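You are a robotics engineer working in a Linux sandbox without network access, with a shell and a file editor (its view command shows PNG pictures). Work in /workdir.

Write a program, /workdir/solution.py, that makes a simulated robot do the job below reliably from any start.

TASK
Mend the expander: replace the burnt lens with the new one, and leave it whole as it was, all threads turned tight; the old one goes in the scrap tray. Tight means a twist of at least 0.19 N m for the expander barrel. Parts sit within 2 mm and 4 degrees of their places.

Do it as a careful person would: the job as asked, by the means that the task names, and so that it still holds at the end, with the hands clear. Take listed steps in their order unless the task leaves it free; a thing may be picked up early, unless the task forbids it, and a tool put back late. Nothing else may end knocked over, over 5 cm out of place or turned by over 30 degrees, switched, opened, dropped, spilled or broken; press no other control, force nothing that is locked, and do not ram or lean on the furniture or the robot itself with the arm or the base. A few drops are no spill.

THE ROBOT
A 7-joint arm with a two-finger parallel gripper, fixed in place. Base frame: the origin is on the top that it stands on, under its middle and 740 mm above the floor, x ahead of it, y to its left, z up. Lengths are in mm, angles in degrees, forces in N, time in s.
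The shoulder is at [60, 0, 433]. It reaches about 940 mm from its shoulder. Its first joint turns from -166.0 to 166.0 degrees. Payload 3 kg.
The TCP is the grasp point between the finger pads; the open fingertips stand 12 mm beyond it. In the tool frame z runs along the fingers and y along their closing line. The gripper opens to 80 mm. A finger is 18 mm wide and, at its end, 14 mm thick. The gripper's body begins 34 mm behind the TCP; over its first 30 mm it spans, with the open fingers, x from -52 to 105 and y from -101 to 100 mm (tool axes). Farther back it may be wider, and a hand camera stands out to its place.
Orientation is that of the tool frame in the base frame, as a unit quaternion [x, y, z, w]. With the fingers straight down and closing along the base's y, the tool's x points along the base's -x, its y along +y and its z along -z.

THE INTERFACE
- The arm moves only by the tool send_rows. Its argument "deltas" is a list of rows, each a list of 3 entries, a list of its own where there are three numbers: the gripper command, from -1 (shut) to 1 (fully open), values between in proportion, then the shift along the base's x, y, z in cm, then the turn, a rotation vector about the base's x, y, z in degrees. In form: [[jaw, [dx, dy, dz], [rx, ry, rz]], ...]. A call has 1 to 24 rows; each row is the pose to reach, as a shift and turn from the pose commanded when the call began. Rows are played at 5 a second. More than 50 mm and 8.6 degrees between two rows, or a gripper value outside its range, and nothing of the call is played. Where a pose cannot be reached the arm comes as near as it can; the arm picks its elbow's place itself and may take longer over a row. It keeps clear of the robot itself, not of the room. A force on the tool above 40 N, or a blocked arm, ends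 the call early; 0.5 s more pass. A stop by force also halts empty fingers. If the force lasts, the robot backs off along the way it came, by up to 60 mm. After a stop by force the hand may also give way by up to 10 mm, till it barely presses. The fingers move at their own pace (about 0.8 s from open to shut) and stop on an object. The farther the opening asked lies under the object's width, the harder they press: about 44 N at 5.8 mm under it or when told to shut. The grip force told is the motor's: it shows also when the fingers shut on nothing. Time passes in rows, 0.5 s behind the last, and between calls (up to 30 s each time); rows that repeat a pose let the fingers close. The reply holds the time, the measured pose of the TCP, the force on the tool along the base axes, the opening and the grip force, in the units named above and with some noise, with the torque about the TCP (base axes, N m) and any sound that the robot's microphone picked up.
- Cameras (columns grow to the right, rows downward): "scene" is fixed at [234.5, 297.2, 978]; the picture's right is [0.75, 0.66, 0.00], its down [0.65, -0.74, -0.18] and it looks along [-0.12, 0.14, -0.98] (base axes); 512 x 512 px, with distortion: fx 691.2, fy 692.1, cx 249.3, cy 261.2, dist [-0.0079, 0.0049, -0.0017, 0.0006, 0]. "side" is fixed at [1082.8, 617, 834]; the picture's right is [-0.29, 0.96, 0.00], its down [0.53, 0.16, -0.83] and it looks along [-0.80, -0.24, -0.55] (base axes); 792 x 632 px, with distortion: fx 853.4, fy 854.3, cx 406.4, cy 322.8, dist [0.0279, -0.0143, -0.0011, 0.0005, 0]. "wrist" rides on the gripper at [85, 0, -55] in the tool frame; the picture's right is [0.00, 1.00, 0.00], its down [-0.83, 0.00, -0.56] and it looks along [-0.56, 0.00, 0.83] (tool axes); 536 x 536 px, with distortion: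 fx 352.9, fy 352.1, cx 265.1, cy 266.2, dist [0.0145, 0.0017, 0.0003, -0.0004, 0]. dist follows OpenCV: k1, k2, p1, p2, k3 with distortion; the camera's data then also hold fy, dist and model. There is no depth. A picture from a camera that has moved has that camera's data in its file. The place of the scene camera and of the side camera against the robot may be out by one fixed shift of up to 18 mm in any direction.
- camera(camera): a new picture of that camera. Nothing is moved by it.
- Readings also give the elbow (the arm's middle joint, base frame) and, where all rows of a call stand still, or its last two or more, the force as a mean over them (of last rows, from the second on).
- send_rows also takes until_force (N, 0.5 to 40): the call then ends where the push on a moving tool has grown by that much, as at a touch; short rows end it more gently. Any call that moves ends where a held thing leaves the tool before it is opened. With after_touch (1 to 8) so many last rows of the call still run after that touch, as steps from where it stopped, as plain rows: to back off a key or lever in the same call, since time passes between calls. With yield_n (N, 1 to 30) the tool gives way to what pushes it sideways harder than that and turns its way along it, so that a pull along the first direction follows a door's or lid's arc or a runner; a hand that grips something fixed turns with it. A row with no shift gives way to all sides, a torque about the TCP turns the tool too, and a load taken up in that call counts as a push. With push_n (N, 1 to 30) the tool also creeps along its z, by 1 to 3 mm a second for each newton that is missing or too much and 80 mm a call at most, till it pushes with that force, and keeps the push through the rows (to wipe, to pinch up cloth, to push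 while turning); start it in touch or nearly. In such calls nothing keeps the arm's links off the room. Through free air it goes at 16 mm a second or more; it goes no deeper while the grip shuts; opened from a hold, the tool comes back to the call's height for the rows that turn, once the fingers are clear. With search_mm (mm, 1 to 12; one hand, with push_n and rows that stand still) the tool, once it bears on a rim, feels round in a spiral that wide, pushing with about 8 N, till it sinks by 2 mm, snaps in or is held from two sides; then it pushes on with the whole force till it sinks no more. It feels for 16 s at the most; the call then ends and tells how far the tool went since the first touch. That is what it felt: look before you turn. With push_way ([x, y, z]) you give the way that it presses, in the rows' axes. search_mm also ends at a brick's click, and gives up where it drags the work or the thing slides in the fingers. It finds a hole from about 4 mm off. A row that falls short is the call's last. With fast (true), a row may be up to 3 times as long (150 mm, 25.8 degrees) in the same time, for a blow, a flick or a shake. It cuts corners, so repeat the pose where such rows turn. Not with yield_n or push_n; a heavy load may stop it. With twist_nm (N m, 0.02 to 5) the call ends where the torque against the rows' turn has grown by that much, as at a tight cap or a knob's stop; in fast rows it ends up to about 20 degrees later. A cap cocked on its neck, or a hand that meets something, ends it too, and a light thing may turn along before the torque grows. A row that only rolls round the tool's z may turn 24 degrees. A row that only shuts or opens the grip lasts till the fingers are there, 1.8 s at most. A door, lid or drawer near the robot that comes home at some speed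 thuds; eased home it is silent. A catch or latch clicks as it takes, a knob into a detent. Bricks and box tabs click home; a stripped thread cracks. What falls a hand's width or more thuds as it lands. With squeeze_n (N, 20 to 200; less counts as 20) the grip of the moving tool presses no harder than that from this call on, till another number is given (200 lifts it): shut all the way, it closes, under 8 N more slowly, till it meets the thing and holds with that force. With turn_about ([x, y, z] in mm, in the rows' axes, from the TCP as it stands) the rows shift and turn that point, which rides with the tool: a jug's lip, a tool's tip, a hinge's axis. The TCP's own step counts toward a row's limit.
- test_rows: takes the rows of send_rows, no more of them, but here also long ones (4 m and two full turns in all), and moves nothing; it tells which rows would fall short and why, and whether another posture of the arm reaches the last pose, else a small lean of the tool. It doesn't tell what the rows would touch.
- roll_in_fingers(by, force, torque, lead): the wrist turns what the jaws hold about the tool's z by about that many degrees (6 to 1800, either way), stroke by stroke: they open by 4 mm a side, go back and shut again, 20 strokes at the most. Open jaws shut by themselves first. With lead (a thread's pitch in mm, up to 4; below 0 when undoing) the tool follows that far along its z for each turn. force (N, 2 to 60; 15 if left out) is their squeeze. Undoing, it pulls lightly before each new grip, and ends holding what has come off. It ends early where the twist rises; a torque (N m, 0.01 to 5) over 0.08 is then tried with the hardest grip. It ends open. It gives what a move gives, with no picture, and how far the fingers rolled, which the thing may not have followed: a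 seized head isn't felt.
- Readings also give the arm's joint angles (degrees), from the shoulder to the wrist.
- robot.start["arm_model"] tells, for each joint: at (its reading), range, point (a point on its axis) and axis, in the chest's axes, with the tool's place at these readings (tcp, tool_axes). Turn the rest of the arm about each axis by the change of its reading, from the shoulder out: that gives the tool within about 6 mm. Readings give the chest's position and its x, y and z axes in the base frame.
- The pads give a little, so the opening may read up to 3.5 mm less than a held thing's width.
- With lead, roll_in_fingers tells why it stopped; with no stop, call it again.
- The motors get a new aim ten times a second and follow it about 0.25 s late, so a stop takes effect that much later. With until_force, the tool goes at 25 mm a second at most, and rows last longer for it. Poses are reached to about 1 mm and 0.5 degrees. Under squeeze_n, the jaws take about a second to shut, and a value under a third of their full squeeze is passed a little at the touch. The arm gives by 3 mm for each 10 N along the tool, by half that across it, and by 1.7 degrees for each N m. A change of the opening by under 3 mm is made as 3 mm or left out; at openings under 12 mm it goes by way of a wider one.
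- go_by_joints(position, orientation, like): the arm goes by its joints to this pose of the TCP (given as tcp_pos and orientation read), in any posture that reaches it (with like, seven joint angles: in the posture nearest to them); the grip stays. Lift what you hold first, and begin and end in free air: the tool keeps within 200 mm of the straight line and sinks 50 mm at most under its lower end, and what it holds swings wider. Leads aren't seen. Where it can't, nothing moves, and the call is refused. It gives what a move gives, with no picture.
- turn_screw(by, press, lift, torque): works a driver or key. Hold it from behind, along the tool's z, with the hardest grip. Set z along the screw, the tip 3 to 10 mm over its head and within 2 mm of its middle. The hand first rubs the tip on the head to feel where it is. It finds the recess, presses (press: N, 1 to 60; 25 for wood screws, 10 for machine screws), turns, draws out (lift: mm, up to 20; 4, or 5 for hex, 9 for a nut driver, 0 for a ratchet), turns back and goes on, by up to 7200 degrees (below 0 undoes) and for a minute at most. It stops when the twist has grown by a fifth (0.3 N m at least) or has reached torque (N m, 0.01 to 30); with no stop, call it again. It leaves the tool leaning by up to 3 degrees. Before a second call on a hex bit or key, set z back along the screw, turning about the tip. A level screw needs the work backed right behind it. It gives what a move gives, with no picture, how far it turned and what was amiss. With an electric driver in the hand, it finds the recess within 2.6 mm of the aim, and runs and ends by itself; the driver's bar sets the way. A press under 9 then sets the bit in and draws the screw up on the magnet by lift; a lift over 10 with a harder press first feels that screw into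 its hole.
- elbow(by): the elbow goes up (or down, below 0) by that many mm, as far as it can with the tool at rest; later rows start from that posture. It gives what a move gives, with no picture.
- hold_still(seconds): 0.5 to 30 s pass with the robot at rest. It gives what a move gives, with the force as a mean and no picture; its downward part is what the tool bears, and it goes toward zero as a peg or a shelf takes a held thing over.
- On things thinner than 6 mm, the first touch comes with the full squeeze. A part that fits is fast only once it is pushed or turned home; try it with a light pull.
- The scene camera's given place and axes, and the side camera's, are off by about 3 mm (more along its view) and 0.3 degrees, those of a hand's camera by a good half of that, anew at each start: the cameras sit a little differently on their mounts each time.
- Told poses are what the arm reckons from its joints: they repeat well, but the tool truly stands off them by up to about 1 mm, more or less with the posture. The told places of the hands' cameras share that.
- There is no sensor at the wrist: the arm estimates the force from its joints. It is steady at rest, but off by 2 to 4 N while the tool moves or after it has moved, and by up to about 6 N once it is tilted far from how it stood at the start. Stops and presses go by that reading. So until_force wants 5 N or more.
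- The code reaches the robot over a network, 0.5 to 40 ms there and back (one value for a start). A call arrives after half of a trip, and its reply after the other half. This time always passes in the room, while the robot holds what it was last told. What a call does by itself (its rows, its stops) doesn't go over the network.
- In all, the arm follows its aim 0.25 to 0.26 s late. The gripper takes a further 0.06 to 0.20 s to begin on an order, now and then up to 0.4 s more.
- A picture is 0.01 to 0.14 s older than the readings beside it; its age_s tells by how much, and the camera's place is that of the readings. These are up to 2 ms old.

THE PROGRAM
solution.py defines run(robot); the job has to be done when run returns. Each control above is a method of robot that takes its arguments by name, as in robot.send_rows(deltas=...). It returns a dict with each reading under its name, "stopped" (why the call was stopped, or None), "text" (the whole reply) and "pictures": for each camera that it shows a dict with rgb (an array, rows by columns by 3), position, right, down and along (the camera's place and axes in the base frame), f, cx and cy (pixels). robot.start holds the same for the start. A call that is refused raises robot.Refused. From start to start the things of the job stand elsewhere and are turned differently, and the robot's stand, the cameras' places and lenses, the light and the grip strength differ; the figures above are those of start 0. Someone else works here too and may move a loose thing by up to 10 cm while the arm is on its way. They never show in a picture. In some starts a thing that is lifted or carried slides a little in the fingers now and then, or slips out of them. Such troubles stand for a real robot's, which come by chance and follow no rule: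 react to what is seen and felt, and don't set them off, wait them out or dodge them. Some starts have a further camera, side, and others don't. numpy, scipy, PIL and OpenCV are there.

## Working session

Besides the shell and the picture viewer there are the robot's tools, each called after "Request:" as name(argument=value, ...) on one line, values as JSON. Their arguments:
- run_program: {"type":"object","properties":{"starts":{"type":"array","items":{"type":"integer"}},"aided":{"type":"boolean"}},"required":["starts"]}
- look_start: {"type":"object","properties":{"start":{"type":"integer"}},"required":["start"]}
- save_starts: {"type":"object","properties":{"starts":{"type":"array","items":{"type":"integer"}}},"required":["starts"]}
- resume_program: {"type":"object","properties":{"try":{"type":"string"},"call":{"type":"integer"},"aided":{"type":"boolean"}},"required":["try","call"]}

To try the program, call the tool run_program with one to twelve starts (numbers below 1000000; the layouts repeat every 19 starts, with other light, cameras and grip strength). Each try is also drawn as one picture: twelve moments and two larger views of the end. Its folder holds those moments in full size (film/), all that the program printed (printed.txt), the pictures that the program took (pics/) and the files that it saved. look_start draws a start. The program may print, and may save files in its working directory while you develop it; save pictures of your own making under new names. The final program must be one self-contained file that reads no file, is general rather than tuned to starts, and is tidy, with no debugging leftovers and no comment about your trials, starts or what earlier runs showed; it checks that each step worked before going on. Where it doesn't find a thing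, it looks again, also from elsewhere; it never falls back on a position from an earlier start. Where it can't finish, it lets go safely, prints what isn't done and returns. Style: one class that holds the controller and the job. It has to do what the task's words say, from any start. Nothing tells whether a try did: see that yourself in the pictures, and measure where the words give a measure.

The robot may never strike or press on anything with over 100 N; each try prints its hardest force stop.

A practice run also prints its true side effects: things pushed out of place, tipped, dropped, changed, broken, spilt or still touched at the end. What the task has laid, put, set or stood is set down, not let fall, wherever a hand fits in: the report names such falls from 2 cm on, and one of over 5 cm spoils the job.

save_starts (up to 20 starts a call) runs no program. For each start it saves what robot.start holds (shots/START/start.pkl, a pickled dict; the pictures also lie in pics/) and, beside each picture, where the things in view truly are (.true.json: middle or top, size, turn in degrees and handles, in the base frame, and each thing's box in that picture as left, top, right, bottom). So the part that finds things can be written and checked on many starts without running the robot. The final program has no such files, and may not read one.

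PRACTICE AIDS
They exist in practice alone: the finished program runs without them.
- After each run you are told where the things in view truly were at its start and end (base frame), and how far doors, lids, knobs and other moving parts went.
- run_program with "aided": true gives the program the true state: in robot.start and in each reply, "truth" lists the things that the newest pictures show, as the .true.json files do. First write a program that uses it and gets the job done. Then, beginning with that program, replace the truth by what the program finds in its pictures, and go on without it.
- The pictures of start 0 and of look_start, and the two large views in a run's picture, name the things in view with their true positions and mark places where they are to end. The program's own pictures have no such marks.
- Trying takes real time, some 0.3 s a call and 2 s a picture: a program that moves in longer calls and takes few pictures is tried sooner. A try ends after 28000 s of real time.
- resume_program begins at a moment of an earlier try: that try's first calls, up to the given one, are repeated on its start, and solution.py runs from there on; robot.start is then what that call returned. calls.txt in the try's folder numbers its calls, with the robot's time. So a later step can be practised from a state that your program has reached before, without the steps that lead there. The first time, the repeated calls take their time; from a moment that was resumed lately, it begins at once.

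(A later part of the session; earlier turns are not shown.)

```bash
cd /workdir; cat w/p/6find.py w/p/7job.py; cat w/dev.py w/build.sh w/ed.py w/res.sh w/cyc.py
```

```text
    # ---- keeping track of things ----

    def seat(self, load):
        unwound = PITCH * np.clip(THREAD_TURN - self.wound, 0, THREAD_TURN) / 360 if load == BARREL else 0
        return np.r_[self.axis, PARTS[load[0]]["seat"] + unwound]

    def in_tray(self, place):
        return self.apart(place, self.tray) < 50

    def grounded(self, place):
        """That place on the table, or on the tray's floor."""
        return np.r_[place[:2], TRAY_FLOOR * self.in_tray(place)]

    def missing(self):
        return set(PARTS).difference(self.stacked, self.held or (), *self.places)

    def unclaimed(self, load, place):
        """Whether something seen at that place can be the load rather than another known thing."""
        others = [self.axis] + [stand for other, stand in self.places.items() if other != load]
        return all(self.apart(place, other) > 35 for other in others) and self.read(self.table_map, place) > -25

    def look(self):
        """Take a picture from the wrist and note where it shows the loose things now."""
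        view = self.tinted(self.robot.camera(camera="wrist")["pictures"]["wrist"])
        self.seen, self.moved = set(), False
        tray = self.spot_tray(view)
        if tray is not None and self.apart(tray, self.tray) < 150:
            self.moved, self.tray = self.apart(tray, self.tray) > 12, tray
        for load, known in self.places.items():
            found = [place for _, place in self.spot([view], load, known[2])
                     if self.apart(place, known) < 125 and self.unclaimed(load, place)]
            if found:
                self.places[load] = self.grounded(min(found, key=lambda place: self.apart(place, known)))
                self.seen.add(load)
                self.moved |= self.apart(self.places[load], known) > 12
        return view

    def sweep(self):
        """Yield a growing list of views from high up, spreading out from where the scene camera looks."""
        scene = self.robot.start["pictures"]["scene"]
        aim = np.array(scene["position"]) - np.array(scene["along"]) * scene["position"][2] / scene["along"][2]
        pictures = []
        if self.tcp[2] < 2 * TRAVEL_HEIGHT:
            self.rise(TRAVEL_HEIGHT)
            self.overlook(self.polar(self.tcp)[1])
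        self.rise(SURVEY_HEIGHT)
        for turns in ((-22, 0, 22), (33, -33), (-11, 11)):
            for turn in turns:
                self.overlook(np.clip(self.polar(aim)[1] + turn, -150, 150))
                pictures.append(self.robot.camera(camera="wrist")["pictures"]["wrist"])
            if self.table_colour is None:
                middles = [picture["rgb"][40:330, 140:400] for picture in pictures]
                self.table_colour = np.median(middles, (0, 1, 2)).astype(np.float32)
            yield [self.tinted(picture) for picture in pictures]

    def look_round(self):
        """Views of the expander from as far round as the hand can turn."""
        (low, high), top = self.stroke(), self.seat(BARREL) + UP * self.height(BARREL)
        middle, views = (low + high) / 2, []
        self.hover(BARREL, self.seat(BARREL), middle)
        for yaw, height in ((middle, 75), (low, LOOK_HEIGHT), (middle, LOOK_HEIGHT), (high, LOOK_HEIGHT)):
            self.move(top + UP * height, yaw)
            views.append(self.look())
        return views

    def survey(self):
        """Find the expander, the new lens, the tray and the bare table, and how the camera sits on its mount."""
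        for views in self.sweep():
            barrels, lenses = self.spot(views, BARREL, PARTS["barrel"]["seat"]), self.spot(views, NEW, 0)
            trays = [tray for tray in map(self.spot_tray, views) if tray is not None]
            if barrels and lenses and trays:
                self.axis, self.places[NEW], self.tray = barrels[0][1][:2], lenses[0][1], trays[-1]
                self.map_table(views)
                place, share, mount = self.fit(self.look_round(), BARREL, self.seat(BARREL), mount_play=3)
                self.log("calibrated", place[:2], share, mount)
                if share > 0.45:
                    self.axis, self.mount = place[:2], mount
                    return
        raise RuntimeError("the expander, the new lens and the tray were not all found")

    def map_table(self, views):
        """Chart the table; the things that are tracked by name count as bare table."""
        bare, floor = np.any([self.plain_ground(view) for view in views], 0)
        ground = np.dstack([self.cells, np.zeros(bare.shape)])
        tracked = [(*self.axis, 0, 0, 0, 95, 100), (*self.places[NEW][:2], 0, 0, 0, 45, 100),
                   (*self.tray, 55, 55, 15, 100)]
        bare |= self.clearance(ground, tracked) < 0
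        labels = cv2.connectedComponents(bare.astype(np.uint8))[1]
        bare = labels == labels.flat[self.apart(self.cells, self.axis).argmin()]
        self.table_map = self.depth(bare)
        self.air_map = self.depth(bare | floor | (self.clearance(ground, ROBOT_BLOCKS) < 30))

    def identify(self, views):
        """Enter the missing parts that the views show standing on the table, alone or piled."""
        finds = [(votes, load, place) for load in LOADS if set(load) <= self.missing()
                 for votes, place in self.spot(views, load, 0)]
        for _, load, place in sorted(finds, key=lambda find: -find[0]):
            if set(load) <= self.missing() and self.unclaimed(load, place):
                self.places[load] = self.grounded(place)
                self.log("identified", load, place)

    def present(self, view, part):
        """Whether the view shows the part's colour in the expander, at about its height."""
        return self.slide(view, part, self.seat((part,)), 10) is not None

    def seated(self, view, part):
        """Whether the view shows the part square in its seat with nothing on top of it."""
        if part == "barrel":
            return self.present(view, part)
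        place, share, _ = self.fit([view], (part,), self.seat((part,)))
        self.log("seated", part, place[:2] - self.axis, share)
        return share > 0.55 and self.apart(place, self.axis) < 3

    def take_stock(self):
        """After a mishap: free the hand, see what is in the expander, search for the rest and square the piles."""
        if not self.held:
            self.release()
        self.rise(TRAVEL_HEIGHT)
        self.identify([self.look()])
        if self.held:
            self.park()
        views, loose = self.look_round(), sum(self.places, ())
        order = (NEW if BURNT in self.places or NEW[0] in self.stacked else BURNT) + PILE + BARREL
        order = order[:min([len(order)] + [order.index(part) for part in loose if part in order])]
        while order and not any(self.present(view, order[-1]) for view in views):
            order = order[:-1]
        self.stacked = order
        for view in views:
            self.identify([view])
        if self.missing():
            for wide in self.sweep():
                self.identify(wide)
                if not self.missing():
                    break
        self.log("stock", self.stacked, self.places)
        if self.missing() & set(WHOLE):
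            raise RuntimeError("not found standing upright: " + ", ".join(sorted(self.missing())))
        if order and not any(self.seated(view, order[-1]) for view in views):
            self.square(order[1:] or order)
            raise InterruptedError("the parts in the expander lay askew")
        for load in self.places:
            if len(load) > 1:
                self.square(load)

    # ---- handling ----

    def grip(self, load):
        """Shut the fingers. Returns whether they have the load between them."""
        self.set_jaws(0, squeeze_n=SQUEEZE)
        return -4 < self.now["width"] - 2 * PARTS[load[0]]["radius"] < 1.5

    def release(self):
        self.held = None
        if self.jaw == -1:
            self.set_jaws(np.clip(self.now["width"] + 12, 50, 80))

    def take(self, load, hang):
        self.held, self.hang = load, hang
        self.places.pop(load, None)
        self.stacked = tuple(part for part in self.stacked if part not in load)

    def check_hold(self):
        """See which parts of the load are still in the fingers, and how far they have slid."""
        view, load = self.look(), self.held
        for lost, part in enumerate(load):
            hang = self.hang + UP * (PARTS[part]["seat"] - PARTS[load[0]]["seat"])
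            slide = self.slide(view, part, self.tcp + self.turned(hang, self.yaw),
                               hang[2] + PARTS[part]["height"] + FINGERTIP)
            self.log("hold", part, slide, hang)
            if slide is not None:
                self.held, self.hang = load[lost:], hang - UP * slide * (slide > 1.5)
                if lost:
                    raise InterruptedError(f"the {load[0]} has slipped out of the fingers")
                return

    def pick(self, load):
        """Look at a load from above and from close by, and take hold of it."""
        aside = self.aside(load)
        self.set_jaws(self.opening(load))
        for _ in range(4):
            place = self.places.get(load, self.seat(load))
            yaw = self.station(load, place, aside)
            self.look()
            if self.moved:
                continue
            if load in self.places and load not in self.seen:
                break
            place = self.places.get(load, place)
            self.move(place + UP * (self.height(load) + LOOK_HEIGHT), yaw, until_force=10)
            found, share, _ = self.fit([self.look()], load, place)
            self.log("inspect", load[0], place, found - place, share)
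            if share < 0.45 or self.moved:
                continue
            place = found if load in self.places else place
            grip = place + self.turned(np.array([aside, 0, PARTS[load[0]]["grip"]]), yaw)
            if self.move(grip + 5 * UP, yaw, step=5, until_force=8) or self.move(grip, yaw, step=2, until_force=8):
                continue
            if self.grip(load):
                self.yaws[load] = yaw
                self.take(load, self.turned(place - self.tcp, -yaw) * [1, 0, 1])
                return
            self.set_jaws(self.opening(load))
        self.places.pop(load, None)
        raise InterruptedError(f"the {load[0]} could not be taken where it was")

    def square(self, load):
        """Pinch a load from two sides, so that parts that lie askew drop into one another."""
        place, aside = self.places.get(load, self.seat(load)), self.aside(load)
        pinch = np.array([aside, 0, max(PARTS[load[0]]["grip"], self.height(load) - 16)])
        self.set_jaws(self.opening(load))
        for _ in range(2):
            yaw = self.station(load, place, aside)
            if not self.move(place + self.turned(pinch, yaw), yaw, step=5, until_force=8):
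                self.grip(load)
                self.release()
            self.yaws[load] = yaw + 90

    def carry(self, target):
        """Take the held load above the place that target() gives. Returns that place and the yaw."""
        for _ in range(4):
            place = target()
            yaw = self.yaws[self.held] = self.station(self.held, place, -self.hang[0])
            self.check_hold()
            if not self.moved:
                break
        return place, yaw

    def gap(self, place):
        """How far the held load's foot is above that place."""
        return self.tcp[2] + self.hang[2] - place[2]

    def lower(self, place, yaw):
        """Bring the held load's foot down on that place, or till it meets something."""
        self.touch(place - self.turned(self.hang, yaw), yaw)
        if self.gap(place) > 1.5:
            self.check_hold()
        self.log("lowered", self.held[0], place, self.gap(place))

    def set_down(self, target):
        """Stand the held load at the place that target() gives, and see that it stands."""
        load = self.held
        for _ in range(3):
            place, yaw = self.carry(target)
            place = self.grounded(self.tray if self.in_tray(place) else place)
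            self.lower(place, yaw)
            if self.gap(place) < 8:
                break
            self.table_map[self.apart(self.cells, place) < 30] = 0
        self.release()
        self.places[load] = place
        self.rise(TRAVEL_HEIGHT)
        self.look()
        if load not in self.seen:
            del self.places[load]
            raise InterruptedError(f"the {load[0]} does not stand where it was put")

    def park(self):
        self.set_down(lambda: self.parking(self.held))

    def insert(self):
        """Set the held load into the expander, working it past the rims that stop it short."""
        load = self.held
        seat, yaw = self.carry(lambda: self.seat(load))
        over_ring = [self.seat(PILE) + UP * (self.height(PILE) - SPIGOT)] if load == BARREL else []
        for place in over_ring + [seat]:
            self.lower(place, yaw)
            if self.gap(place) > 1.5:
                self.send(count=8, push_n=10)
                self.log("pressed", self.gap(place))
            if self.gap(place) > 2.5:
                self.send(count=4, push_n=10, search_mm=3)
                self.log("searched", self.gap(place))
            if self.gap(place) > 2.5:
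                raise InterruptedError(f"the {load[0]} did not go in")
        self.release()
        self.stacked += load
        self.move(seat + UP * (self.height(load) + LOOK_HEIGHT), yaw)
        if not self.seated(self.look(), load[-1]):
            raise InterruptedError(f"the {load[-1]} does not sit in its place")

    # ---- the barrel's thread ----

    def straddle(self):
        """Bring the open fingers down round the barrel. Returns the yaws between which they can turn it."""
        low, high = self.stroke()
        self.set_jaws(self.opening(BARREL))
        self.hover(BARREL, self.seat(BARREL), (low + high) / 2)
        if self.move(self.seat(BARREL) + UP * PARTS["barrel"]["grip"], self.yaw, step=5, until_force=8):
            raise InterruptedError("the hand met something over the barrel")
        return low, high

    def turn_barrel(self, first, last, **options):
        """Grip the barrel anew at the first yaw and turn it to the last. Returns whether that ended early."""
        self.release()
        self.roll(first)
        self.move(self.seat(BARREL) + UP * PARTS["barrel"]["grip"], first)
        if not self.grip(BARREL):
            raise InterruptedError("the barrel could not be gripped")
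        if self.wound == 0:
            self.send(-1.5 * UP)
        self.stroke_start = self.tcp, self.yaw
        stopped = self.roll(last, **options)
        self.wound -= self.wrap(self.yaw - self.stroke_start[1])
        return stopped

    def unscrew(self):
        """Undo the barrel stroke by stroke till it follows a light pull."""
        low, high = self.straddle()
        centres = []
        while self.wound > -THREAD_TURN:
            self.turn_barrel(low, high)
            if self.wound > 200:
                # the hand, shut on the barrel, has gone round the expander's true axis
                start, yaw = self.stroke_start
                spin = np.exp(1j * np.radians(self.yaw - yaw))
                centres.append((complex(*self.tcp[:2]) - spin * complex(*start[:2])) / (1 - spin))
                centre = np.mean(centres[len(centres) // 2:])
                self.axis = np.array([centre.real, centre.imag])
                continue
            start = self.tcp
            stopped = self.send(7 * UP, count=5, until_force=9)
            self.log("pull", self.wound, self.tcp[2] - start[2], stopped, self.axis)
            if not stopped and self.tcp[2] - start[2] > 4:
                self.wound = 0
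                self.take(BARREL, UP * (self.seat(BARREL)[2] - start[2]))
                self.roll((low + high) / 2)
                return
        raise RuntimeError("the barrel did not come off")

    def wrench(self, first):
        """Turn the barrel slowly to its stop, lean on it and let go. Returns whether it stood a firm twist."""
        self.turn_barrel(first, first - 45, step=4, twist_nm=FIRM_TWIST)
        start = self.yaw
        self.roll(start - 6, step=1.5)
        self.wound += self.wrap(start - self.yaw)
        loaded = self.now["wrist_torque"][2]
        self.release()
        self.log("twist", self.wound, loaded, self.now["wrist_torque"][2])
        return self.wound > THREAD_TURN + 3 and loaded - self.now["wrist_torque"][2] > 0.8 * FIRM_TWIST

    def tighten(self):
        """Screw the barrel on, quickly at first, till it has gone all the way and stands a firm twist."""
        low, high = self.straddle()
        for _ in range(60):
            left = THREAD_TURN - 30 - self.wound
            if left < 10:
                break
            self.turn_barrel(high, max(low, high - left), step=15, twist_nm=FIRM_TWIST)
        self.tight = left < 10 and any(self.wrench(high - 4 * (attempt % 4)) for attempt in range(12))
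        if not self.tight:
            self.unscrew()
            raise InterruptedError("the barrel did not go home")
        self.rise(TRAVEL_HEIGHT)
        if not self.seated(self.look(), "barrel"):
            raise InterruptedError("the barrel does not sit in its place")
        self.overlook(self.polar(self.axis)[1])
        self.look()

    # ---- the job ----

    def scrapped(self):
        return BURNT in self.places and self.in_tray(self.places[BURNT])

    def step(self):
        """Do the next thing that the job needs. Returns False when there is none."""
        opening = self.stacked[:1] == BURNT
        if opening and self.stacked[-1:] == BARREL:
            self.unscrew()
            self.park()
        elif opening and self.stacked[1:]:
            self.pick(self.stacked[1:])
            self.park()
        elif opening or BURNT in self.places and not self.scrapped():
            self.pick(BURNT)
            self.set_down(lambda: self.grounded(self.tray))
        elif self.stacked != WHOLE:
            self.pick(next(load for load in self.places if load[0] == WHOLE[len(self.stacked)]))
            self.insert()
        elif not self.tight:
            self.tighten()
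        else:
            return False
        return True

    def mend(self):
        prepare = self.survey
        for _ in range(12):
            try:
                prepare()
                prepare = self.take_stock
                while self.step():
                    pass
                return
            except InterruptedError as mishap:
                print(f"Taking stock: {mishap}.")
                self.log("MISHAP", mishap)
        raise RuntimeError("there were too many mishaps")

    def withdraw(self):
        """Set down what is held, if that can be done, and lift the open hand clear."""
        for move in (lambda: self.held and self.park(), self.release, lambda: self.rise(TRAVEL_HEIGHT + 30)):
            try:
                move()
            except Exception as error:
                print(f"While withdrawing: {error}.")

    def run(self):
        try:
            self.mend()
        except Exception as error:
            print(f"Stopped: {error}.")
            self.log(traceback.format_exc())
            self.withdraw()
        goals = {"the burnt lens is not in the scrap tray": self.scrapped(),
                 "the new lens is not fitted": self.stacked[:1] == NEW,
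                 "the expander is not whole": self.stacked[1:] == WHOLE[1:],
                 "the barrel has not been tightened": self.tight}
        undone = [goal for goal, reached in goals.items() if not reached]
        print("Not done: " + "; ".join(undone) + "." if undone else "The expander is mended.")


def run(robot):
    ExpanderRepair(robot).run()


# ---- dev ----
import pickle, time, traceback
np.set_printoptions(precision=2, suppress=True, linewidth=220)
class Proxy:
    def __init__(s, robot):
        s.r = robot; s.start = robot.start; s.Refused = robot.Refused; s.n = 0; s.t0 = time.time(); s.pics = []; s.f = open('trace.txt', 'w'); s.truth = {}; s.path = []; s.last = robot.start
        for t in robot.start.get('truth', []) or []: s.truth[t['name']] = t
    def __getattr__(s, name):
        def call(**kw):
            s.n += 1
            try: rep = getattr(s.r, name)(**kw)
            except s.Refused as e:
                print(s.n, name, 'REFUSED', e, file=s.f); raise
            opt = {k: v for k, v in kw.items() if k not in ('deltas', 'position', 'orientation', 'like')}
            if 'deltas' in kw: opt['rows'] = (len(kw['deltas']), round(kw['deltas'][-1][0], 2), np.round(np.array(kw['deltas'][-1][1]) * 10, 1).tolist(), np.round(kw['deltas'][-1][2], 1).tolist())
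            if name == 'camera':
                s.pics.append((s.n, rep, s.last))
                ch = []
                for t in rep.get('truth', []) or []:
                    o = s.truth.get(t['name']); s.truth[t['name']] = t
                    if 'centre' in t and (o is None or o['centre'] != t['centre'] or o['tilt'] != t['tilt']): ch.append((t['name'], t['centre'], t['tilt']))
                print(s.n, 'camera', ch, file=s.f)
            elif 'tcp_pos' in rep:
                m = Rotation.from_quat(rep['orientation']).as_matrix()
                extra = [l for l in rep['text'].split('\n') if not l.startswith('stop') and l.split(':')[0] not in ('mean force', 'time_s', 'tcp_pos', 'orientation', 'contact_force', 'wrist_torque', 'width', 'finger_force', 'joint angles', 'elbow', "joints allow a turn about the tool's z of", 'taken', 'chest position', 'chest axes')]
                line = f"{s.n} {name[:4]} {opt} R{time.time()-s.t0:.0f} t{rep['time_s']} p{rep['tcp_pos']} yaw {np.degrees(np.arctan2(m[0,1],-m[1,1])):.1f} tilt {np.degrees(np.arccos(min(1,-m[2,2]))):.1f} F{rep['contact_force']} T{rep['wrist_torque']} w{rep['width']} {rep['finger_force']} q{[int(v) for v in rep['joint angles']]} {rep['stopped'] or ''} {extra or ''}"
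                print(line, file=s.f)
                if any('first touch' not in l for l in extra) or (rep['stopped'] and 'asked' not in rep['stopped']): print('  !', s.n, name[:4], round(rep['tcp_pos'][2]), (rep['stopped'] or '').replace('stopped in ', '')[:45], str(extra)[-70:])
                s.path.append((s.n, name, s.last['joint angles'], rep['joint angles'], rep['width'])); s.last = rep
            else: print(s.n, name, opt, rep['text'], file=s.f)
            s.f.flush()
            return rep
        return call
_run = run
def _log(self, *a):
    a = [round(float(v), 2) if isinstance(v, (float, np.floating)) else v for v in a]
    print('  #', *a, file=self.robot.f)
    if a[0] == 'MISHAP': pickle.dump({k: v for k, v in self.__dict__.items() if k not in ('robot', 'now', 'cells')}, open('state%d.pkl' % self.robot.n, 'wb'))
ExpanderRepair.log = _log
def run(robot):
    p = Proxy(robot)
    try: _run(p)
    except Exception: print(traceback.format_exc()[-300:]); print(traceback.format_exc(), file=p.f); p.camera(camera='wrist'); p.hold_still(seconds=2); p.camera(camera='wrist')
    finally:
        p.f.close(); pickle.dump(dict(pics=[(n, {k: v for k, v in r.items() if k != 'pictures'}, {c: {k: v for k, v in q.items() if k != 'rgb'} for c, q in r['pictures'].items()}, l) for n, r, l in p.pics], path=p.path, truth=p.truth), open('log.pkl', 'wb'))
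cd /workdir; cat w/p/*.py > w/main.py; cat w/main.py w/dev.py > solution.py; python3 -m py_compile solution.py
def rep(f,a,b):
    p=f'/workdir/w/p/{f}.py'; s=open(p).read()
    assert s.count(a)==1,(f,s.count(a),a[:60]); open(p,'w').write(s.replace(a,b))
def fn(f,name,new):
    """replace a method"""
    import re
    p=f'/workdir/w/p/{f}.py'; s=open(p).read()
    m=re.search(r'(    @\w+\n)?    def '+name+r'\(.*?\n\n(?=    def |    @|    # ----|\ndef |\Z)',s,re.S); assert m,name
    open(p,'w').write(s[:m.start()]+new+s[m.end():])
# res.sh RUN CALL : build for resume_program with the state saved at that call
s=${1##*start}; sh /workdir/w/exp.sh $((s % 19)) <<E

def _run(robot):
    e = ExpanderRepair(robot); e.__dict__.update(pickle.load(open('/workdir/runs/$1/state$2.pkl', 'rb'))); e.survey = e.take_stock
    $3
    e.run()
E

_step = ExpanderRepair.step
def _cyc(self):
    if not hasattr(self, 'cycle'): self.cycle, self.undo = 0, False
    if self.cycle < 4 and (self.stacked == WHOLE[:-1] or self.undo):
        self.undo = True
        if not self.stacked:
            self.undo = False; self.cycle += 1; self.log('CYCLE', self.cycle); self.pick(BARREL); self.park(); return True
        self.pick(self.stacked[1:] or NEW); self.park(); return True
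    return self.stacked != WHOLE and _step(self)
ExpanderRepair.step = _cyc
```

```bash
cd /workdir; cat w/exp.sh w/lg.sh w/tr.sh w/sm.sh; ls runs | tail -30; ls runs/031_start45; grep -n "MISHAP" runs/031_*/trace.txt
```

```text
# usage: sh w/exp.sh START < tail
cd /workdir; cat w/p/*.py > w/main.py; cat w/main.py w/dev.py - > solution.py
python3 - $1 <<'E'
import sys
s=open('/workdir/solution.py').read()
s=s.replace('robot.start["arm_model"]','MODEL').replace("class ExpanderRepair:","import pickle\nS0=pickle.load(open('/workdir/shots/%s/start.pkl','rb')); MODEL=S0['arm_model']\nclass ExpanderRepair:"%sys.argv[1]).replace('+ robot.start["chest position"], self.tool\n','+ robot.start["chest position"], Rotation.from_quat(S0["orientation"]).as_matrix()\n')
open('/workdir/solution.py','w').write(s)
E
# lg.sh RUN : log lines
awk '/^[0-9]+ /{n=$1} /^  #/ && !/centre|pull|stroke/{print n, $0}' /workdir/runs/$1/trace.txt | sed -E 's/ +/ /g; s/; the commanded.*//' | cut -c1-${2:-130}
# tr.sh RUN lo hi [width] : compact trace between call numbers
awk -v lo=$2 -v hi=$3 '/^[0-9]+ /{n=$1} n>=lo && n<=hi' /workdir/runs/$1/trace.txt | sed -E "s/send \{/{/; s/'rows': //; s/'until_force'/uf/; s/out of reach, approached as far as the arm can//; s/; the commanded pose.*//; s/the force on the tool changed by as much as was asked/FORCE/; s/ T\[[^]]*\]//; s/, \[-?0\.[0-9], -?0\.[0-9], -?0\.[0-9]\]\)/)/; s/, /,/g" | cut -c1-${4:-170}
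# sm.sh PREFIX : one line per run with holds, insertions and twists
for d in /workdir/runs/$1_start*; do echo -n "${d##*start}: "; grep -hE "# (hold|twist|pressed|searched|MISHAP)" $d/trace.txt | sed -E 's/\[.*//; s/# hold//; s/ lens//; s/barrel/B/; s/spacer/S/; s/burnt/o/; s/new/n/; s/# //' | tr -d '\n' | sed -E 's/ +/ /g'; echo; done
027_start37
028_start30
028_start38
028_start39
028_start40
028_start41
028_start42
028_start43
028_start44
028_start45
028_start46
028_start47
028_start48
029_start1
029_start12
029_start2
029_start4
029_start44
029_start45
029_start7
029_start9
030_start44
031_start1
031_start12
031_start2
031_start4
031_start44
031_start45
031_start7
031_start9
calls.txt
film
film.png
log.pkl
pics
printed.txt
solution.py
state69.pkl
trace.txt
runs/031_start2/trace.txt:203:  # MISHAP the spacer has slipped out of the fingers
runs/031_start2/trace.txt:243:  # MISHAP the parts in the expander lay askew
runs/031_start2/trace.txt:273:  # MISHAP the parts in the expander lay askew
runs/031_start2/trace.txt:303:  # MISHAP the parts in the expander lay askew
runs/031_start2/trace.txt:333:  # MISHAP the parts in the expander lay askew
runs/031_start2/trace.txt:363:  # MISHAP the parts in the expander lay askew
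runs/031_start2/trace.txt:393:  # MISHAP the parts in the expander lay askew
runs/031_start2/trace.txt:423:  # MISHAP the parts in the expander lay askew
runs/031_start2/trace.txt:453:  # MISHAP the parts in the expander lay askew
runs/031_start2/trace.txt:483:  # MISHAP the parts in the expander lay askew
runs/031_start2/trace.txt:513:  # MISHAP the parts in the expander lay askew
runs/031_start2/trace.txt:543:  # MISHAP the parts in the expander lay askew
runs/031_start4/trace.txt:518:  # MISHAP the new lens has slipped out of the fingers
runs/031_start44/trace.txt:74:  # MISHAP the hand was held back on its way up
runs/031_start44/trace.txt:195:  # MISHAP the spacer has slipped out of the fingers
runs/031_start45/trace.txt:73:  # MISHAP the barrel has slipped out of the fingers
runs/031_start7/trace.txt:216:  # MISHAP the new lens has slipped out of the fingers
runs/031_start7/trace.txt:258:  # MISHAP the hand was held back on its way up
runs/031_start9/trace.txt:289:  # MISHAP the spacer has slipped out of the fingers
```

```bash
cd /workdir; sh w/tr.sh 031_start45 56 135 210
```

```text
56 {(2,np.float64(0.64),[0.0,0.0,0.0])} R109 t96.6 p[278.4,97.3,90.3] yaw 111.5 tilt 0.4 F[-0.4,0.5,3.0] w65.8 0.0 q[13,26,-1,152,-145,-1,-133]  
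57 {(9,np.float64(0.64),[0.0,0.0,0.0],[-0.7,0.9,-170.3])} R111 t99.0 p[278.3,98.0,90.4] yaw -59.1 tilt 0.4 F[-0.7,0.4,2.0] w65.8 0.2 q[-30,28,29,161,-114,14,-9]  
58 {(1,np.float64(0.64),[0.6,-0.9,0.4])} R111 t99.7 p[279.5,96.9,91.2] yaw -58.8 tilt 0.4 F[-0.5,1.0,1.2] w65.8 0.1 q[-30,27,28,161,-112,14,-11]  
59 {'squeeze_n': 40,(2,-1.0,[0.0,0.0,0.0])} R113 t101.6 p[279.4,96.7,91.2] yaw -58.9 tilt 0.4 F[-0.6,0.5,1.1] w53.1 25.9 q[-29,27,28,161,-112,14,-11]  
60 {(9,-1.0,[0.0,0.0,0.0],[1.1,0.6,170.2])} R117 t103.9 p[278.4,97.5,91.7] yaw 111.8 tilt 0.3 F[-1.1,7.7,0.3] w53.0 25.2 q[14,26,-2,152,-142,-2,-138]  
61 {uf: 9,(5,-1.0,[0.0,0.0,7.0])} R118 t105.0 p[278.5,97.5,91.7] yaw 112.2 tilt 0.3 F[-2.3,3.0,1.1] w52.9 24.8 q[14,26,-2,152,-142,-2,-138] stopped in row 3: FORCE
  # pull 80.03 0.0 True [278.91  97.15]
62 {(2,np.float64(0.62),[0.0,0.0,0.0])} R120 t106.6 p[278.4,97.5,91.6] yaw 112.3 tilt 0.3 F[-1.3,0.7,1.4] w64.9 0.0 q[14,26,-2,152,-142,-2,-138]  
63 {(9,np.float64(0.62),[0.0,0.0,0.0],[-0.9,-0.2,-171.0])} R121 t109.0 p[279.4,97.1,91.2] yaw -59.7 tilt 0.2 F[-0.3,0.7,2.0] w64.9 0.0 q[-30,28,29,161,-113,14,-10]  
64 {(1,np.float64(0.62),[-0.5,0.0,0.1],[-0.1,-0.2,1.0])} R122 t109.7 p[279.5,96.8,92.0] yaw -58.6 tilt 0.3 F[-0.1,0.3,2.1] w64.9 0.1 q[-30,27,29,161,-113,14,-11]  
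65 {'squeeze_n': 40,(2,-1.0,[0.0,0.0,0.0])} R124 t111.0 p[279.0,97.1,91.9] yaw -58.6 tilt 0.3 F[1.9,4.0,3.5] w53.8 26.3 q[-30,27,29,161,-113,14,-10]  
66 {(9,-1.0,[0.0,0.0,0.0],[0.4,-0.6,169.8])} R127 t113.4 p[278.6,96.6,92.2] yaw 111.5 tilt 0.4 F[-2.1,1.4,5.1] w53.8 26.0 q[14,26,-2,152,-143,-2,-136]  
67 {uf: 9,(5,-1.0,[0.0,0.0,7.0])} R129 t114.9 p[279.1,96.5,99.4] yaw 111.1 tilt 0.3 F[-2.0,0.1,-0.4] w53.8 26.0 q[15,24,-4,153,-143,-3,-136]  
  # pull -90.04 7.2 False [278.91  97.15]
68 {(5,-1.0,[0.0,0.0,0.0],[-0.4,0.3,-84.8])} R130 t116.5 p[279.1,96.4,99.0] yaw 26.1 tilt 0.3 F[-1.1,0.9,-1.4] w53.8 25.7 q[-8,23,11,159,-117,4,-86]  
69 {(4,-1.0,[0.0,0.0,71.2])} R134 t118.5 p[278.8,96.7,170.4] yaw 26.5 tilt 0.6 F[-0.4,-0.3,2.7] w0.0 0.1 q[63,15,-53,158,-134,-18,-58] stopped in row 4: the held thing left the tool
  # MISHAP the barrel has slipped out of the fingers
70 {(2,np.float64(0.25),[0.0,0.0,0.0])} R134 t119.8 p[278.6,96.8,170.2] yaw 26.5 tilt 0.6 F[-1.1,-0.5,0.8] w50.2 0.1 q[63,15,-53,157,-134,-18,-58]  
71 camera [('output lens',[280.0,96.0,83.0],0),('pressure ring',[280.0,96.0,95.0],0),('expander barrel',[280.0,97.0,73.0],0)]
72 go_b {} R137 t122.2 p[279.3,96.7,140.7] yaw 26.5 tilt 0.0 F[-0.8,0.5,0.4] w50.2 0.0 q[33,17,-19,154,-148,-11,-42]  
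73 {(2,np.float64(0.25),[-0.4,0.4,45.3])} R138 t123.2 p[278.9,97.2,186.2] yaw 26.5 tilt 0.0 F[0.0,-0.1,0.7] w50.2 0.0 q[61,11,-44,154,-155,-18,-32]  
74 camera []
75 {(11,np.float64(0.25),[0.0,-0.1,-45.2],[-0.0,0.0,-85.0])} R142 t126.4 p[278.9,96.9,141.6] yaw -58.6 tilt 0.3 F[-1.8,0.4,2.1] w50.2 0.1 q[51,17,-44,162,-112,-13,0]  
76 camera []
77 {(11,np.float64(0.25),[0.0,0.2,-0.6],[0.3,-0.1,85.0])} R145 t129.7 p[278.8,97.9,141.2] yaw 26.5 tilt 0.3 F[-1.7,0.9,1.5] w50.2 0.0 q[34,17,-21,155,-143,-10,-49]  
78 camera []
79 {(11,np.float64(0.25),[0.1,-0.8,-0.2],[-0.2,-0.1,85.0])} R149 t133.2 p[278.8,96.9,141.0] yaw 111.6 tilt 0.1 F[-0.9,0.3,0.9] w50.2 0.0 q[30,17,-14,153,-157,-10,-116]  
80 camera []
  # stock ('burnt lens','spacer','output lens','pressure ring','barrel') {('new lens',): array([348.32,-17.62,  0.  ])}
81 {(2,0.68,[0.0,0.0,0.0])} R152 t135.2 p[278.6,96.8,140.7] yaw 111.4 tilt 0.2 F[-1.0,0.2,1.0] w67.2 0.1 q[30,17,-14,153,-157,-10,-116]  
82 go_b {} R153 t137.6 p[278.3,97.0,141.3] yaw 26.2 tilt 0.2 F[-0.6,0.8,2.1] w67.2 0.0 q[38,17,-26,156,-137,-11,-55]  
83 {uf: 8,(10,0.68,[0.6,0.1,-49.8])} R156 t140.2 p[279.6,97.3,91.2] yaw 26.3 tilt 0.2 F[-1.1,1.4,1.5] w67.2 0.2 q[10,25,0,153,-138,0,-57]  
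84 {(5,0.68,[0.0,0.0,0.0],[0.1,0.2,-84.9])} R157 t141.7 p[279.1,97.3,91.1] yaw -58.6 tilt 0.2 F[-0.6,-0.2,0.7] w67.2 0.1 q[-15,25,18,159,-118,8,-2]  
85 {(1,0.68,[-0.2,-0.2,0.4])} R157 t142.5 p[279.4,97.3,91.2] yaw -58.4 tilt 0.2 F[-0.8,0.0,0.9] w67.2 0.1 q[-15,25,17,159,-117,8,-3]  
86 {'squeeze_n': 40,(2,-1.0,[0.0,0.0,0.0])} R158 t144.1 p[279.0,97.1,92.2] yaw -58.3 tilt 0.4 F[-1.2,-0.2,3.1] w53.8 25.8 q[-15,25,17,159,-117,8,-3]  
87 {(1,-1.0,[-0.0,-0.0,-1.5])} R159 t144.8 p[279.0,97.1,92.1] yaw -58.4 tilt 0.3 F[-0.5,-0.1,4.9] w53.8 25.5 q[-15,25,17,159,-117,8,-3]  
88 {(9,-1.0,[0.0,0.0,0.0],[0.9,-0.5,169.9])} R161 t146.7 p[281.4,98.7,91.5] yaw 34.3 tilt 0.4 F[-0.5,6.4,6.1] w53.8 25.7 q[13,26,-3,152,-139,-2,-63] stopped in row 7: the force on the tool passed its limit at 4
89 {uf: 9,(5,-1.0,[0.0,0.0,7.0])} R163 t147.7 p[281.4,98.8,91.6] yaw 34.6 tilt 0.2 F[-0.2,-4.5,0.1] w53.8 26.3 q[13,26,-3,152,-139,-2,-63] stopped in row 3: FORCE
  # pull -92.74 0.1 True [278.91  97.15]
90 {(2,np.float64(0.64),[0.0,0.0,0.0])} R165 t149.7 p[281.5,98.7,91.6] yaw 34.6 tilt 0.3 F[-1.1,0.5,1.2] w65.8 0.0 q[13,26,-2,152,-139,-2,-63]  
91 {(5,np.float64(0.64),[0.0,0.0,0.0],[-0.4,0.1,-93.1])} R166 t151.2 p[281.7,99.0,91.6] yaw -58.8 tilt 0.1 F[-0.3,0.4,1.4] w65.8 0.0 q[-15,25,17,159,-116,8,-3]  
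92 {(1,np.float64(0.64),[-2.8,-1.9,-0.1])} R166 t152.0 p[278.7,97.2,91.5] yaw -58.3 tilt 0.1 F[-0.4,0.4,1.5] w65.8 0.1 q[-15,25,17,159,-118,8,-2]  
93 {'squeeze_n': 40,(2,-1.0,[0.0,0.0,0.0])} R168 t153.7 p[278.8,97.2,91.4] yaw -58.4 tilt 0.2 F[0.4,1.2,1.3] w53.8 26.1 q[-15,25,17,159,-118,8,-2]  
94 {(9,-1.0,[0.0,0.0,0.0],[0.1,-0.5,169.9])} R169 t155.2 p[278.9,97.0,92.2] yaw 6.4 tilt 0.5 F[-1.0,0.5,2.0] w53.8 25.9 q[3,25,3,155,-131,1,-48] stopped in row 5: the force on the tool passed its limit at 40 N 
95 {uf: 9,(5,-1.0,[0.0,0.0,7.0])} R171 t156.3 p[278.8,97.0,92.3] yaw 6.2 tilt 0.4 F[1.0,-1.5,-1.4] w53.8 25.7 q[3,25,3,155,-130,1,-48] stopped in row 3: FORCE
  # pull -157.57 0.1 True [278.91  97.15]
96 {(2,np.float64(0.64),[0.0,0.0,0.0])} R172 t157.8 p[278.8,97.0,92.2] yaw 6.2 tilt 0.4 F[-0.2,0.6,3.1] w65.8 0.0 q[3,25,3,155,-131,1,-48]  
97 {(4,np.float64(0.64),[0.0,0.0,0.0],[0.4,0.3,-64.7])} R173 t159.2 p[278.8,97.2,92.7] yaw -58.6 tilt 0.5 F[0.5,0.8,1.7] w65.8 0.0 q[-17,25,19,159,-119,9,-2]  
98 {(1,np.float64(0.64),[0.1,-0.1,-1.2])} R174 t159.9 p[278.8,97.1,91.5] yaw -58.3 tilt 0.4 F[0.3,0.5,1.3] w65.8 0.1 q[-17,26,19,159,-118,8,-3]  
99 {'squeeze_n': 40,(2,-1.0,[0.0,0.0,0.0])} R175 t162.0 p[278.9,97.1,91.4] yaw -58.3 tilt 0.4 F[-0.3,0.9,4.3] w53.9 26.0 q[-17,26,19,159,-118,8,-3]  
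100 {(9,-1.0,[0.0,0.0,0.0],[0.1,-1.2,169.8])} R178 t164.3 p[278.5,96.6,92.0] yaw 111.0 tilt 0.4 F[-0.9,-1.4,0.6] w52.9 23.5 q[13,26,-1,152,-144,-2,-134]  
101 {uf: 9,(5,-1.0,[0.0,0.0,7.0])} R180 t165.1 p[278.5,96.6,92.0] yaw 111.2 tilt 0.4 F[1.5,1.4,-0.7] w52.9 23.5 q[13,26,-1,152,-144,-2,-134] stopped in row 1: FORCE
  # pull -326.92 0.0 True [278.91  97.15]
102 {(2,np.float64(0.62),[0.0,0.0,0.0])} R183 t167.5 p[278.5,96.6,91.9] yaw 111.2 tilt 0.4 F[-0.4,0.7,2.0] w64.9 0.1 q[13,26,-2,152,-144,-2,-134]  
103 {(9,np.float64(0.62),[0.0,0.0,0.0],[-0.6,0.9,-169.7])} R184 t170.1 p[278.6,96.9,91.6] yaw -58.2 tilt 0.3 F[0.6,1.0,0.9] w64.9 0.1 q[-30,28,29,161,-113,14,-11]  
104 {(1,np.float64(0.62),[0.3,0.2,-0.1])} R185 t170.8 p[279.1,97.3,91.3] yaw -58.6 tilt 0.3 F[0.0,0.2,1.4] w64.9 0.0 q[-30,28,29,161,-113,14,-11]  
105 {'squeeze_n': 40,(2,-1.0,[0.0,0.0,0.0])} R187 t172.7 p[279.2,97.2,91.4] yaw -58.6 tilt 0.3 F[0.7,0.3,1.6] w53.9 26.1 q[-30,28,29,161,-113,14,-11]  
106 {(9,-1.0,[0.0,0.0,0.0],[0.8,-0.0,170.0])} R189 t173.8 p[277.6,98.1,91.8] yaw -29.9 tilt 0.5 F[-1.8,-0.2,2.0] w53.6 25.8 q[-23,26,24,160,-114,11,-36] stopped in row 3: the force on the tool passed its limit 
107 {uf: 9,(5,-1.0,[0.0,0.0,7.0])} R191 t174.9 p[277.6,98.1,91.8] yaw -29.9 tilt 0.4 F[-2.7,-1.1,3.9] w53.6 25.8 q[-23,26,24,160,-115,11,-36] stopped in row 3: FORCE
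  # pull -355.57 0.0 True [278.91  97.15]
108 {(2,np.float64(0.64),[0.0,0.0,0.0])} R191 t176.1 p[277.6,98.1,91.7] yaw -30.0 tilt 0.5 F[-1.8,-0.2,0.7] w65.6 0.1 q[-23,26,24,160,-115,11,-36]  
109 {(2,np.float64(0.64),[0.0,0.0,0.0],[-0.2,0.1,-28.5])} R192 t177.0 p[277.6,98.3,91.8] yaw -58.6 tilt 0.5 F[-1.5,0.4,1.5] w65.6 0.1 q[-30,28,29,161,-113,14,-10]  
110 {(1,np.float64(0.64),[1.3,-1.2,-0.3])} R193 t177.8 p[278.9,96.6,91.7] yaw -58.3 tilt 0.3 F[-1.3,1.5,0.6] w65.6 0.0 q[-30,27,29,161,-113,14,-11]  
111 {'squeeze_n': 40,(2,-1.0,[0.0,0.0,0.0])} R195 t179.6 p[279.5,96.5,91.5] yaw -58.4 tilt 0.1 F[1.8,0.2,0.1] w53.9 25.6 q[-30,27,29,161,-113,14,-11]  
112 {(9,-1.0,[0.0,0.0,0.0],[0.2,0.3,169.9])} R198 t182.0 p[278.5,97.3,92.4] yaw 111.2 tilt 0.2 F[-2.1,4.3,3.8] w52.9 23.5 q[15,26,-3,152,-144,-2,-134]  
113 {uf: 9,(5,-1.0,[0.0,0.0,7.0])} R200 t183.1 p[278.6,97.3,92.4] yaw 111.3 tilt 0.2 F[-3.4,-0.2,11.1] w52.9 23.1 q[15,26,-3,152,-144,-2,-134] stopped in row 3: FORCE
  # pull -525.17 0.0 True [278.91  97.15]
114 {(2,np.float64(0.62),[0.0,0.0,0.0])} R202 t184.2 p[279.4,97.0,92.2] yaw 111.3 tilt 0.3 F[-1.8,0.4,1.1] w64.9 0.1 q[15,26,-3,152,-144,-2,-134]  
115 {(9,np.float64(0.62),[0.0,0.0,0.0],[-0.1,-0.8,-169.9])} R204 t186.6 p[279.0,97.0,92.2] yaw -58.8 tilt 0.3 F[-0.7,-0.5,1.1] w64.9 0.1 q[-29,27,28,161,-113,14,-10]  
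116 {(1,np.float64(0.62),[-0.1,0.1,-0.7])} R204 t187.3 p[279.1,97.0,92.2] yaw -58.3 tilt 0.3 F[-0.6,-0.2,1.1] w64.9 0.1 q[-29,27,28,161,-113,14,-10]  
117 {'squeeze_n': 40,(2,-1.0,[0.0,0.0,0.0])} R206 t188.7 p[279.4,96.8,91.1] yaw -58.4 tilt 0.1 F[-2.6,0.1,1.4] w53.8 26.1 q[-29,27,28,161,-114,14,-10]  
118 {(9,-1.0,[0.0,0.0,0.0],[0.2,0.3,169.9])} R210 t191.5 p[278.2,97.9,92.0] yaw 111.3 tilt 0.1 F[-0.1,5.9,0.0] w52.9 24.3 q[15,26,-2,152,-145,-2,-132]  
119 {uf: 9,(5,-1.0,[0.0,0.0,7.0])} R212 t192.7 p[278.2,97.9,92.0] yaw 111.3 tilt 0.1 F[-0.8,0.5,13.3] w52.9 24.6 q[15,26,-2,152,-145,-2,-133] stopped in row 3: FORCE
  # pull -694.93 0.0 True [278.91  97.15]
120 {(2,np.float64(0.62),[0.0,0.0,0.0])} R213 t193.8 p[279.2,97.3,91.8] yaw 111.9 tilt 0.1 F[-0.9,1.3,1.4] w64.9 0.0 q[15,26,-2,151,-145,-2,-133]  
121 {(9,np.float64(0.62),[0.0,0.0,0.0],[-0.3,0.2,-170.4])} R215 t196.1 p[278.5,97.5,91.7] yaw -59.2 tilt 0.4 F[-1.0,-0.4,1.7] w64.9 0.1 q[-29,27,28,161,-113,13,-10]  
122 {(1,np.float64(0.62),[0.4,-0.4,-0.2])} R216 t196.9 p[280.0,97.1,91.7] yaw -58.1 tilt 0.2 F[-0.6,0.1,2.0] w64.9 0.0 q[-29,27,28,161,-114,14,-10]  
123 {'squeeze_n': 40,(2,-1.0,[0.0,0.0,0.0])} R218 t198.6 p[280.0,96.3,91.5] yaw -58.1 tilt 0.2 F[3.5,-1.1,2.7] w53.8 26.2 q[-29,27,28,161,-114,14,-10]  
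124 {(9,-1.0,[0.0,0.0,0.0],[-0.6,0.3,169.5])} R221 t200.1 p[279.4,97.2,92.5] yaw 13.0 tilt 0.2 F[-0.3,0.3,1.1] w53.8 26.1 q[-10,25,13,159,-118,6,-72] stopped in row 6: the force on the tool passed its limit at 
125 {uf: 9,(5,-1.0,[0.0,0.0,7.0])} R223 t201.4 p[279.4,97.1,92.5] yaw 13.1 tilt 0.2 F[-2.4,-2.0,5.8] w53.8 25.6 q[-10,25,13,158,-119,6,-71] stopped in row 4: FORCE
  # pull -765.96 0.0 True [278.91  97.15]
126 {(2,np.float64(0.64),[0.0,0.0,0.0])} R224 t202.5 p[279.4,97.2,92.5] yaw 13.0 tilt 0.3 F[-0.1,1.0,0.5] w65.8 0.2 q[-10,25,13,158,-119,6,-72]  
127 {(4,np.float64(0.64),[0.0,0.0,0.0],[-0.3,0.3,-71.5])} R225 t203.8 p[279.1,97.3,93.0] yaw -58.8 tilt 0.3 F[-0.9,0.0,2.3] w65.8 0.0 q[-28,27,27,161,-113,13,-10]  
128 {(1,np.float64(0.64),[-0.2,-0.2,-1.5])} R226 t204.6 p[279.6,97.6,91.3] yaw -58.4 tilt 0.2 F[-0.5,0.0,2.2] w65.8 0.0 q[-28,27,27,160,-114,13,-10]  
129 {'squeeze_n': 40,(2,-1.0,[0.0,0.0,0.0])} R228 t205.9 p[278.9,97.3,91.2] yaw -58.0 tilt 0.3 F[-0.7,0.2,1.8] w53.9 25.8 q[-27,27,27,161,-114,13,-10]  
130 {(9,-1.0,[0.0,0.0,0.0],[0.8,-0.0,169.5])} R230 t207.9 p[281.3,99.8,91.0] yaw 45.0 tilt 0.4 F[-2.3,-3.1,6.7] w53.0 24.9 q[0,25,5,156,-125,2,-94] stopped in row 7: the force on the tool passed its limit at 40
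131 {uf: 9,(5,-1.0,[0.0,0.0,7.0])} R232 t208.9 p[281.3,99.8,91.0] yaw 45.0 tilt 0.5 F[-2.0,-3.2,3.6] w53.0 25.0 q[0,25,5,156,-125,2,-94] stopped in row 3: FORCE
  # pull -868.98 0.0 True [278.91  97.15]
132 {(2,np.float64(0.62),[0.0,0.0,0.0])} R233 t210.1 p[281.3,99.8,91.0] yaw 45.0 tilt 0.5 F[-1.7,0.4,1.7] w65.0 0.0 q[0,25,5,156,-125,2,-94]  
133 {(6,np.float64(0.62),[0.0,0.0,0.0],[-0.3,0.8,-103.6])} R234 t211.8 p[282.0,100.0,90.9] yaw -58.8 tilt 0.3 F[-1.7,0.8,1.5] w65.0 0.1 q[-27,27,27,160,-113,13,-9]  
134 {(1,np.float64(0.62),[-3.1,-2.9,0.6])} R235 t212.6 p[278.3,97.2,92.1] yaw -57.9 tilt 0.4 F[-0.8,1.1,1.0] w65.0 0.1 q[-28,27,27,161,-115,13,-9]  
135 {'squeeze_n': 40,(2,-1.0,[0.0,0.0,0.0])} R237 t214.2 p[279.1,97.3,91.9] yaw -57.9 tilt 0.3 F[-0.8,0.3,1.8] w53.9 25.7 q[-28,27,27,161,-114,13,-9]  
```

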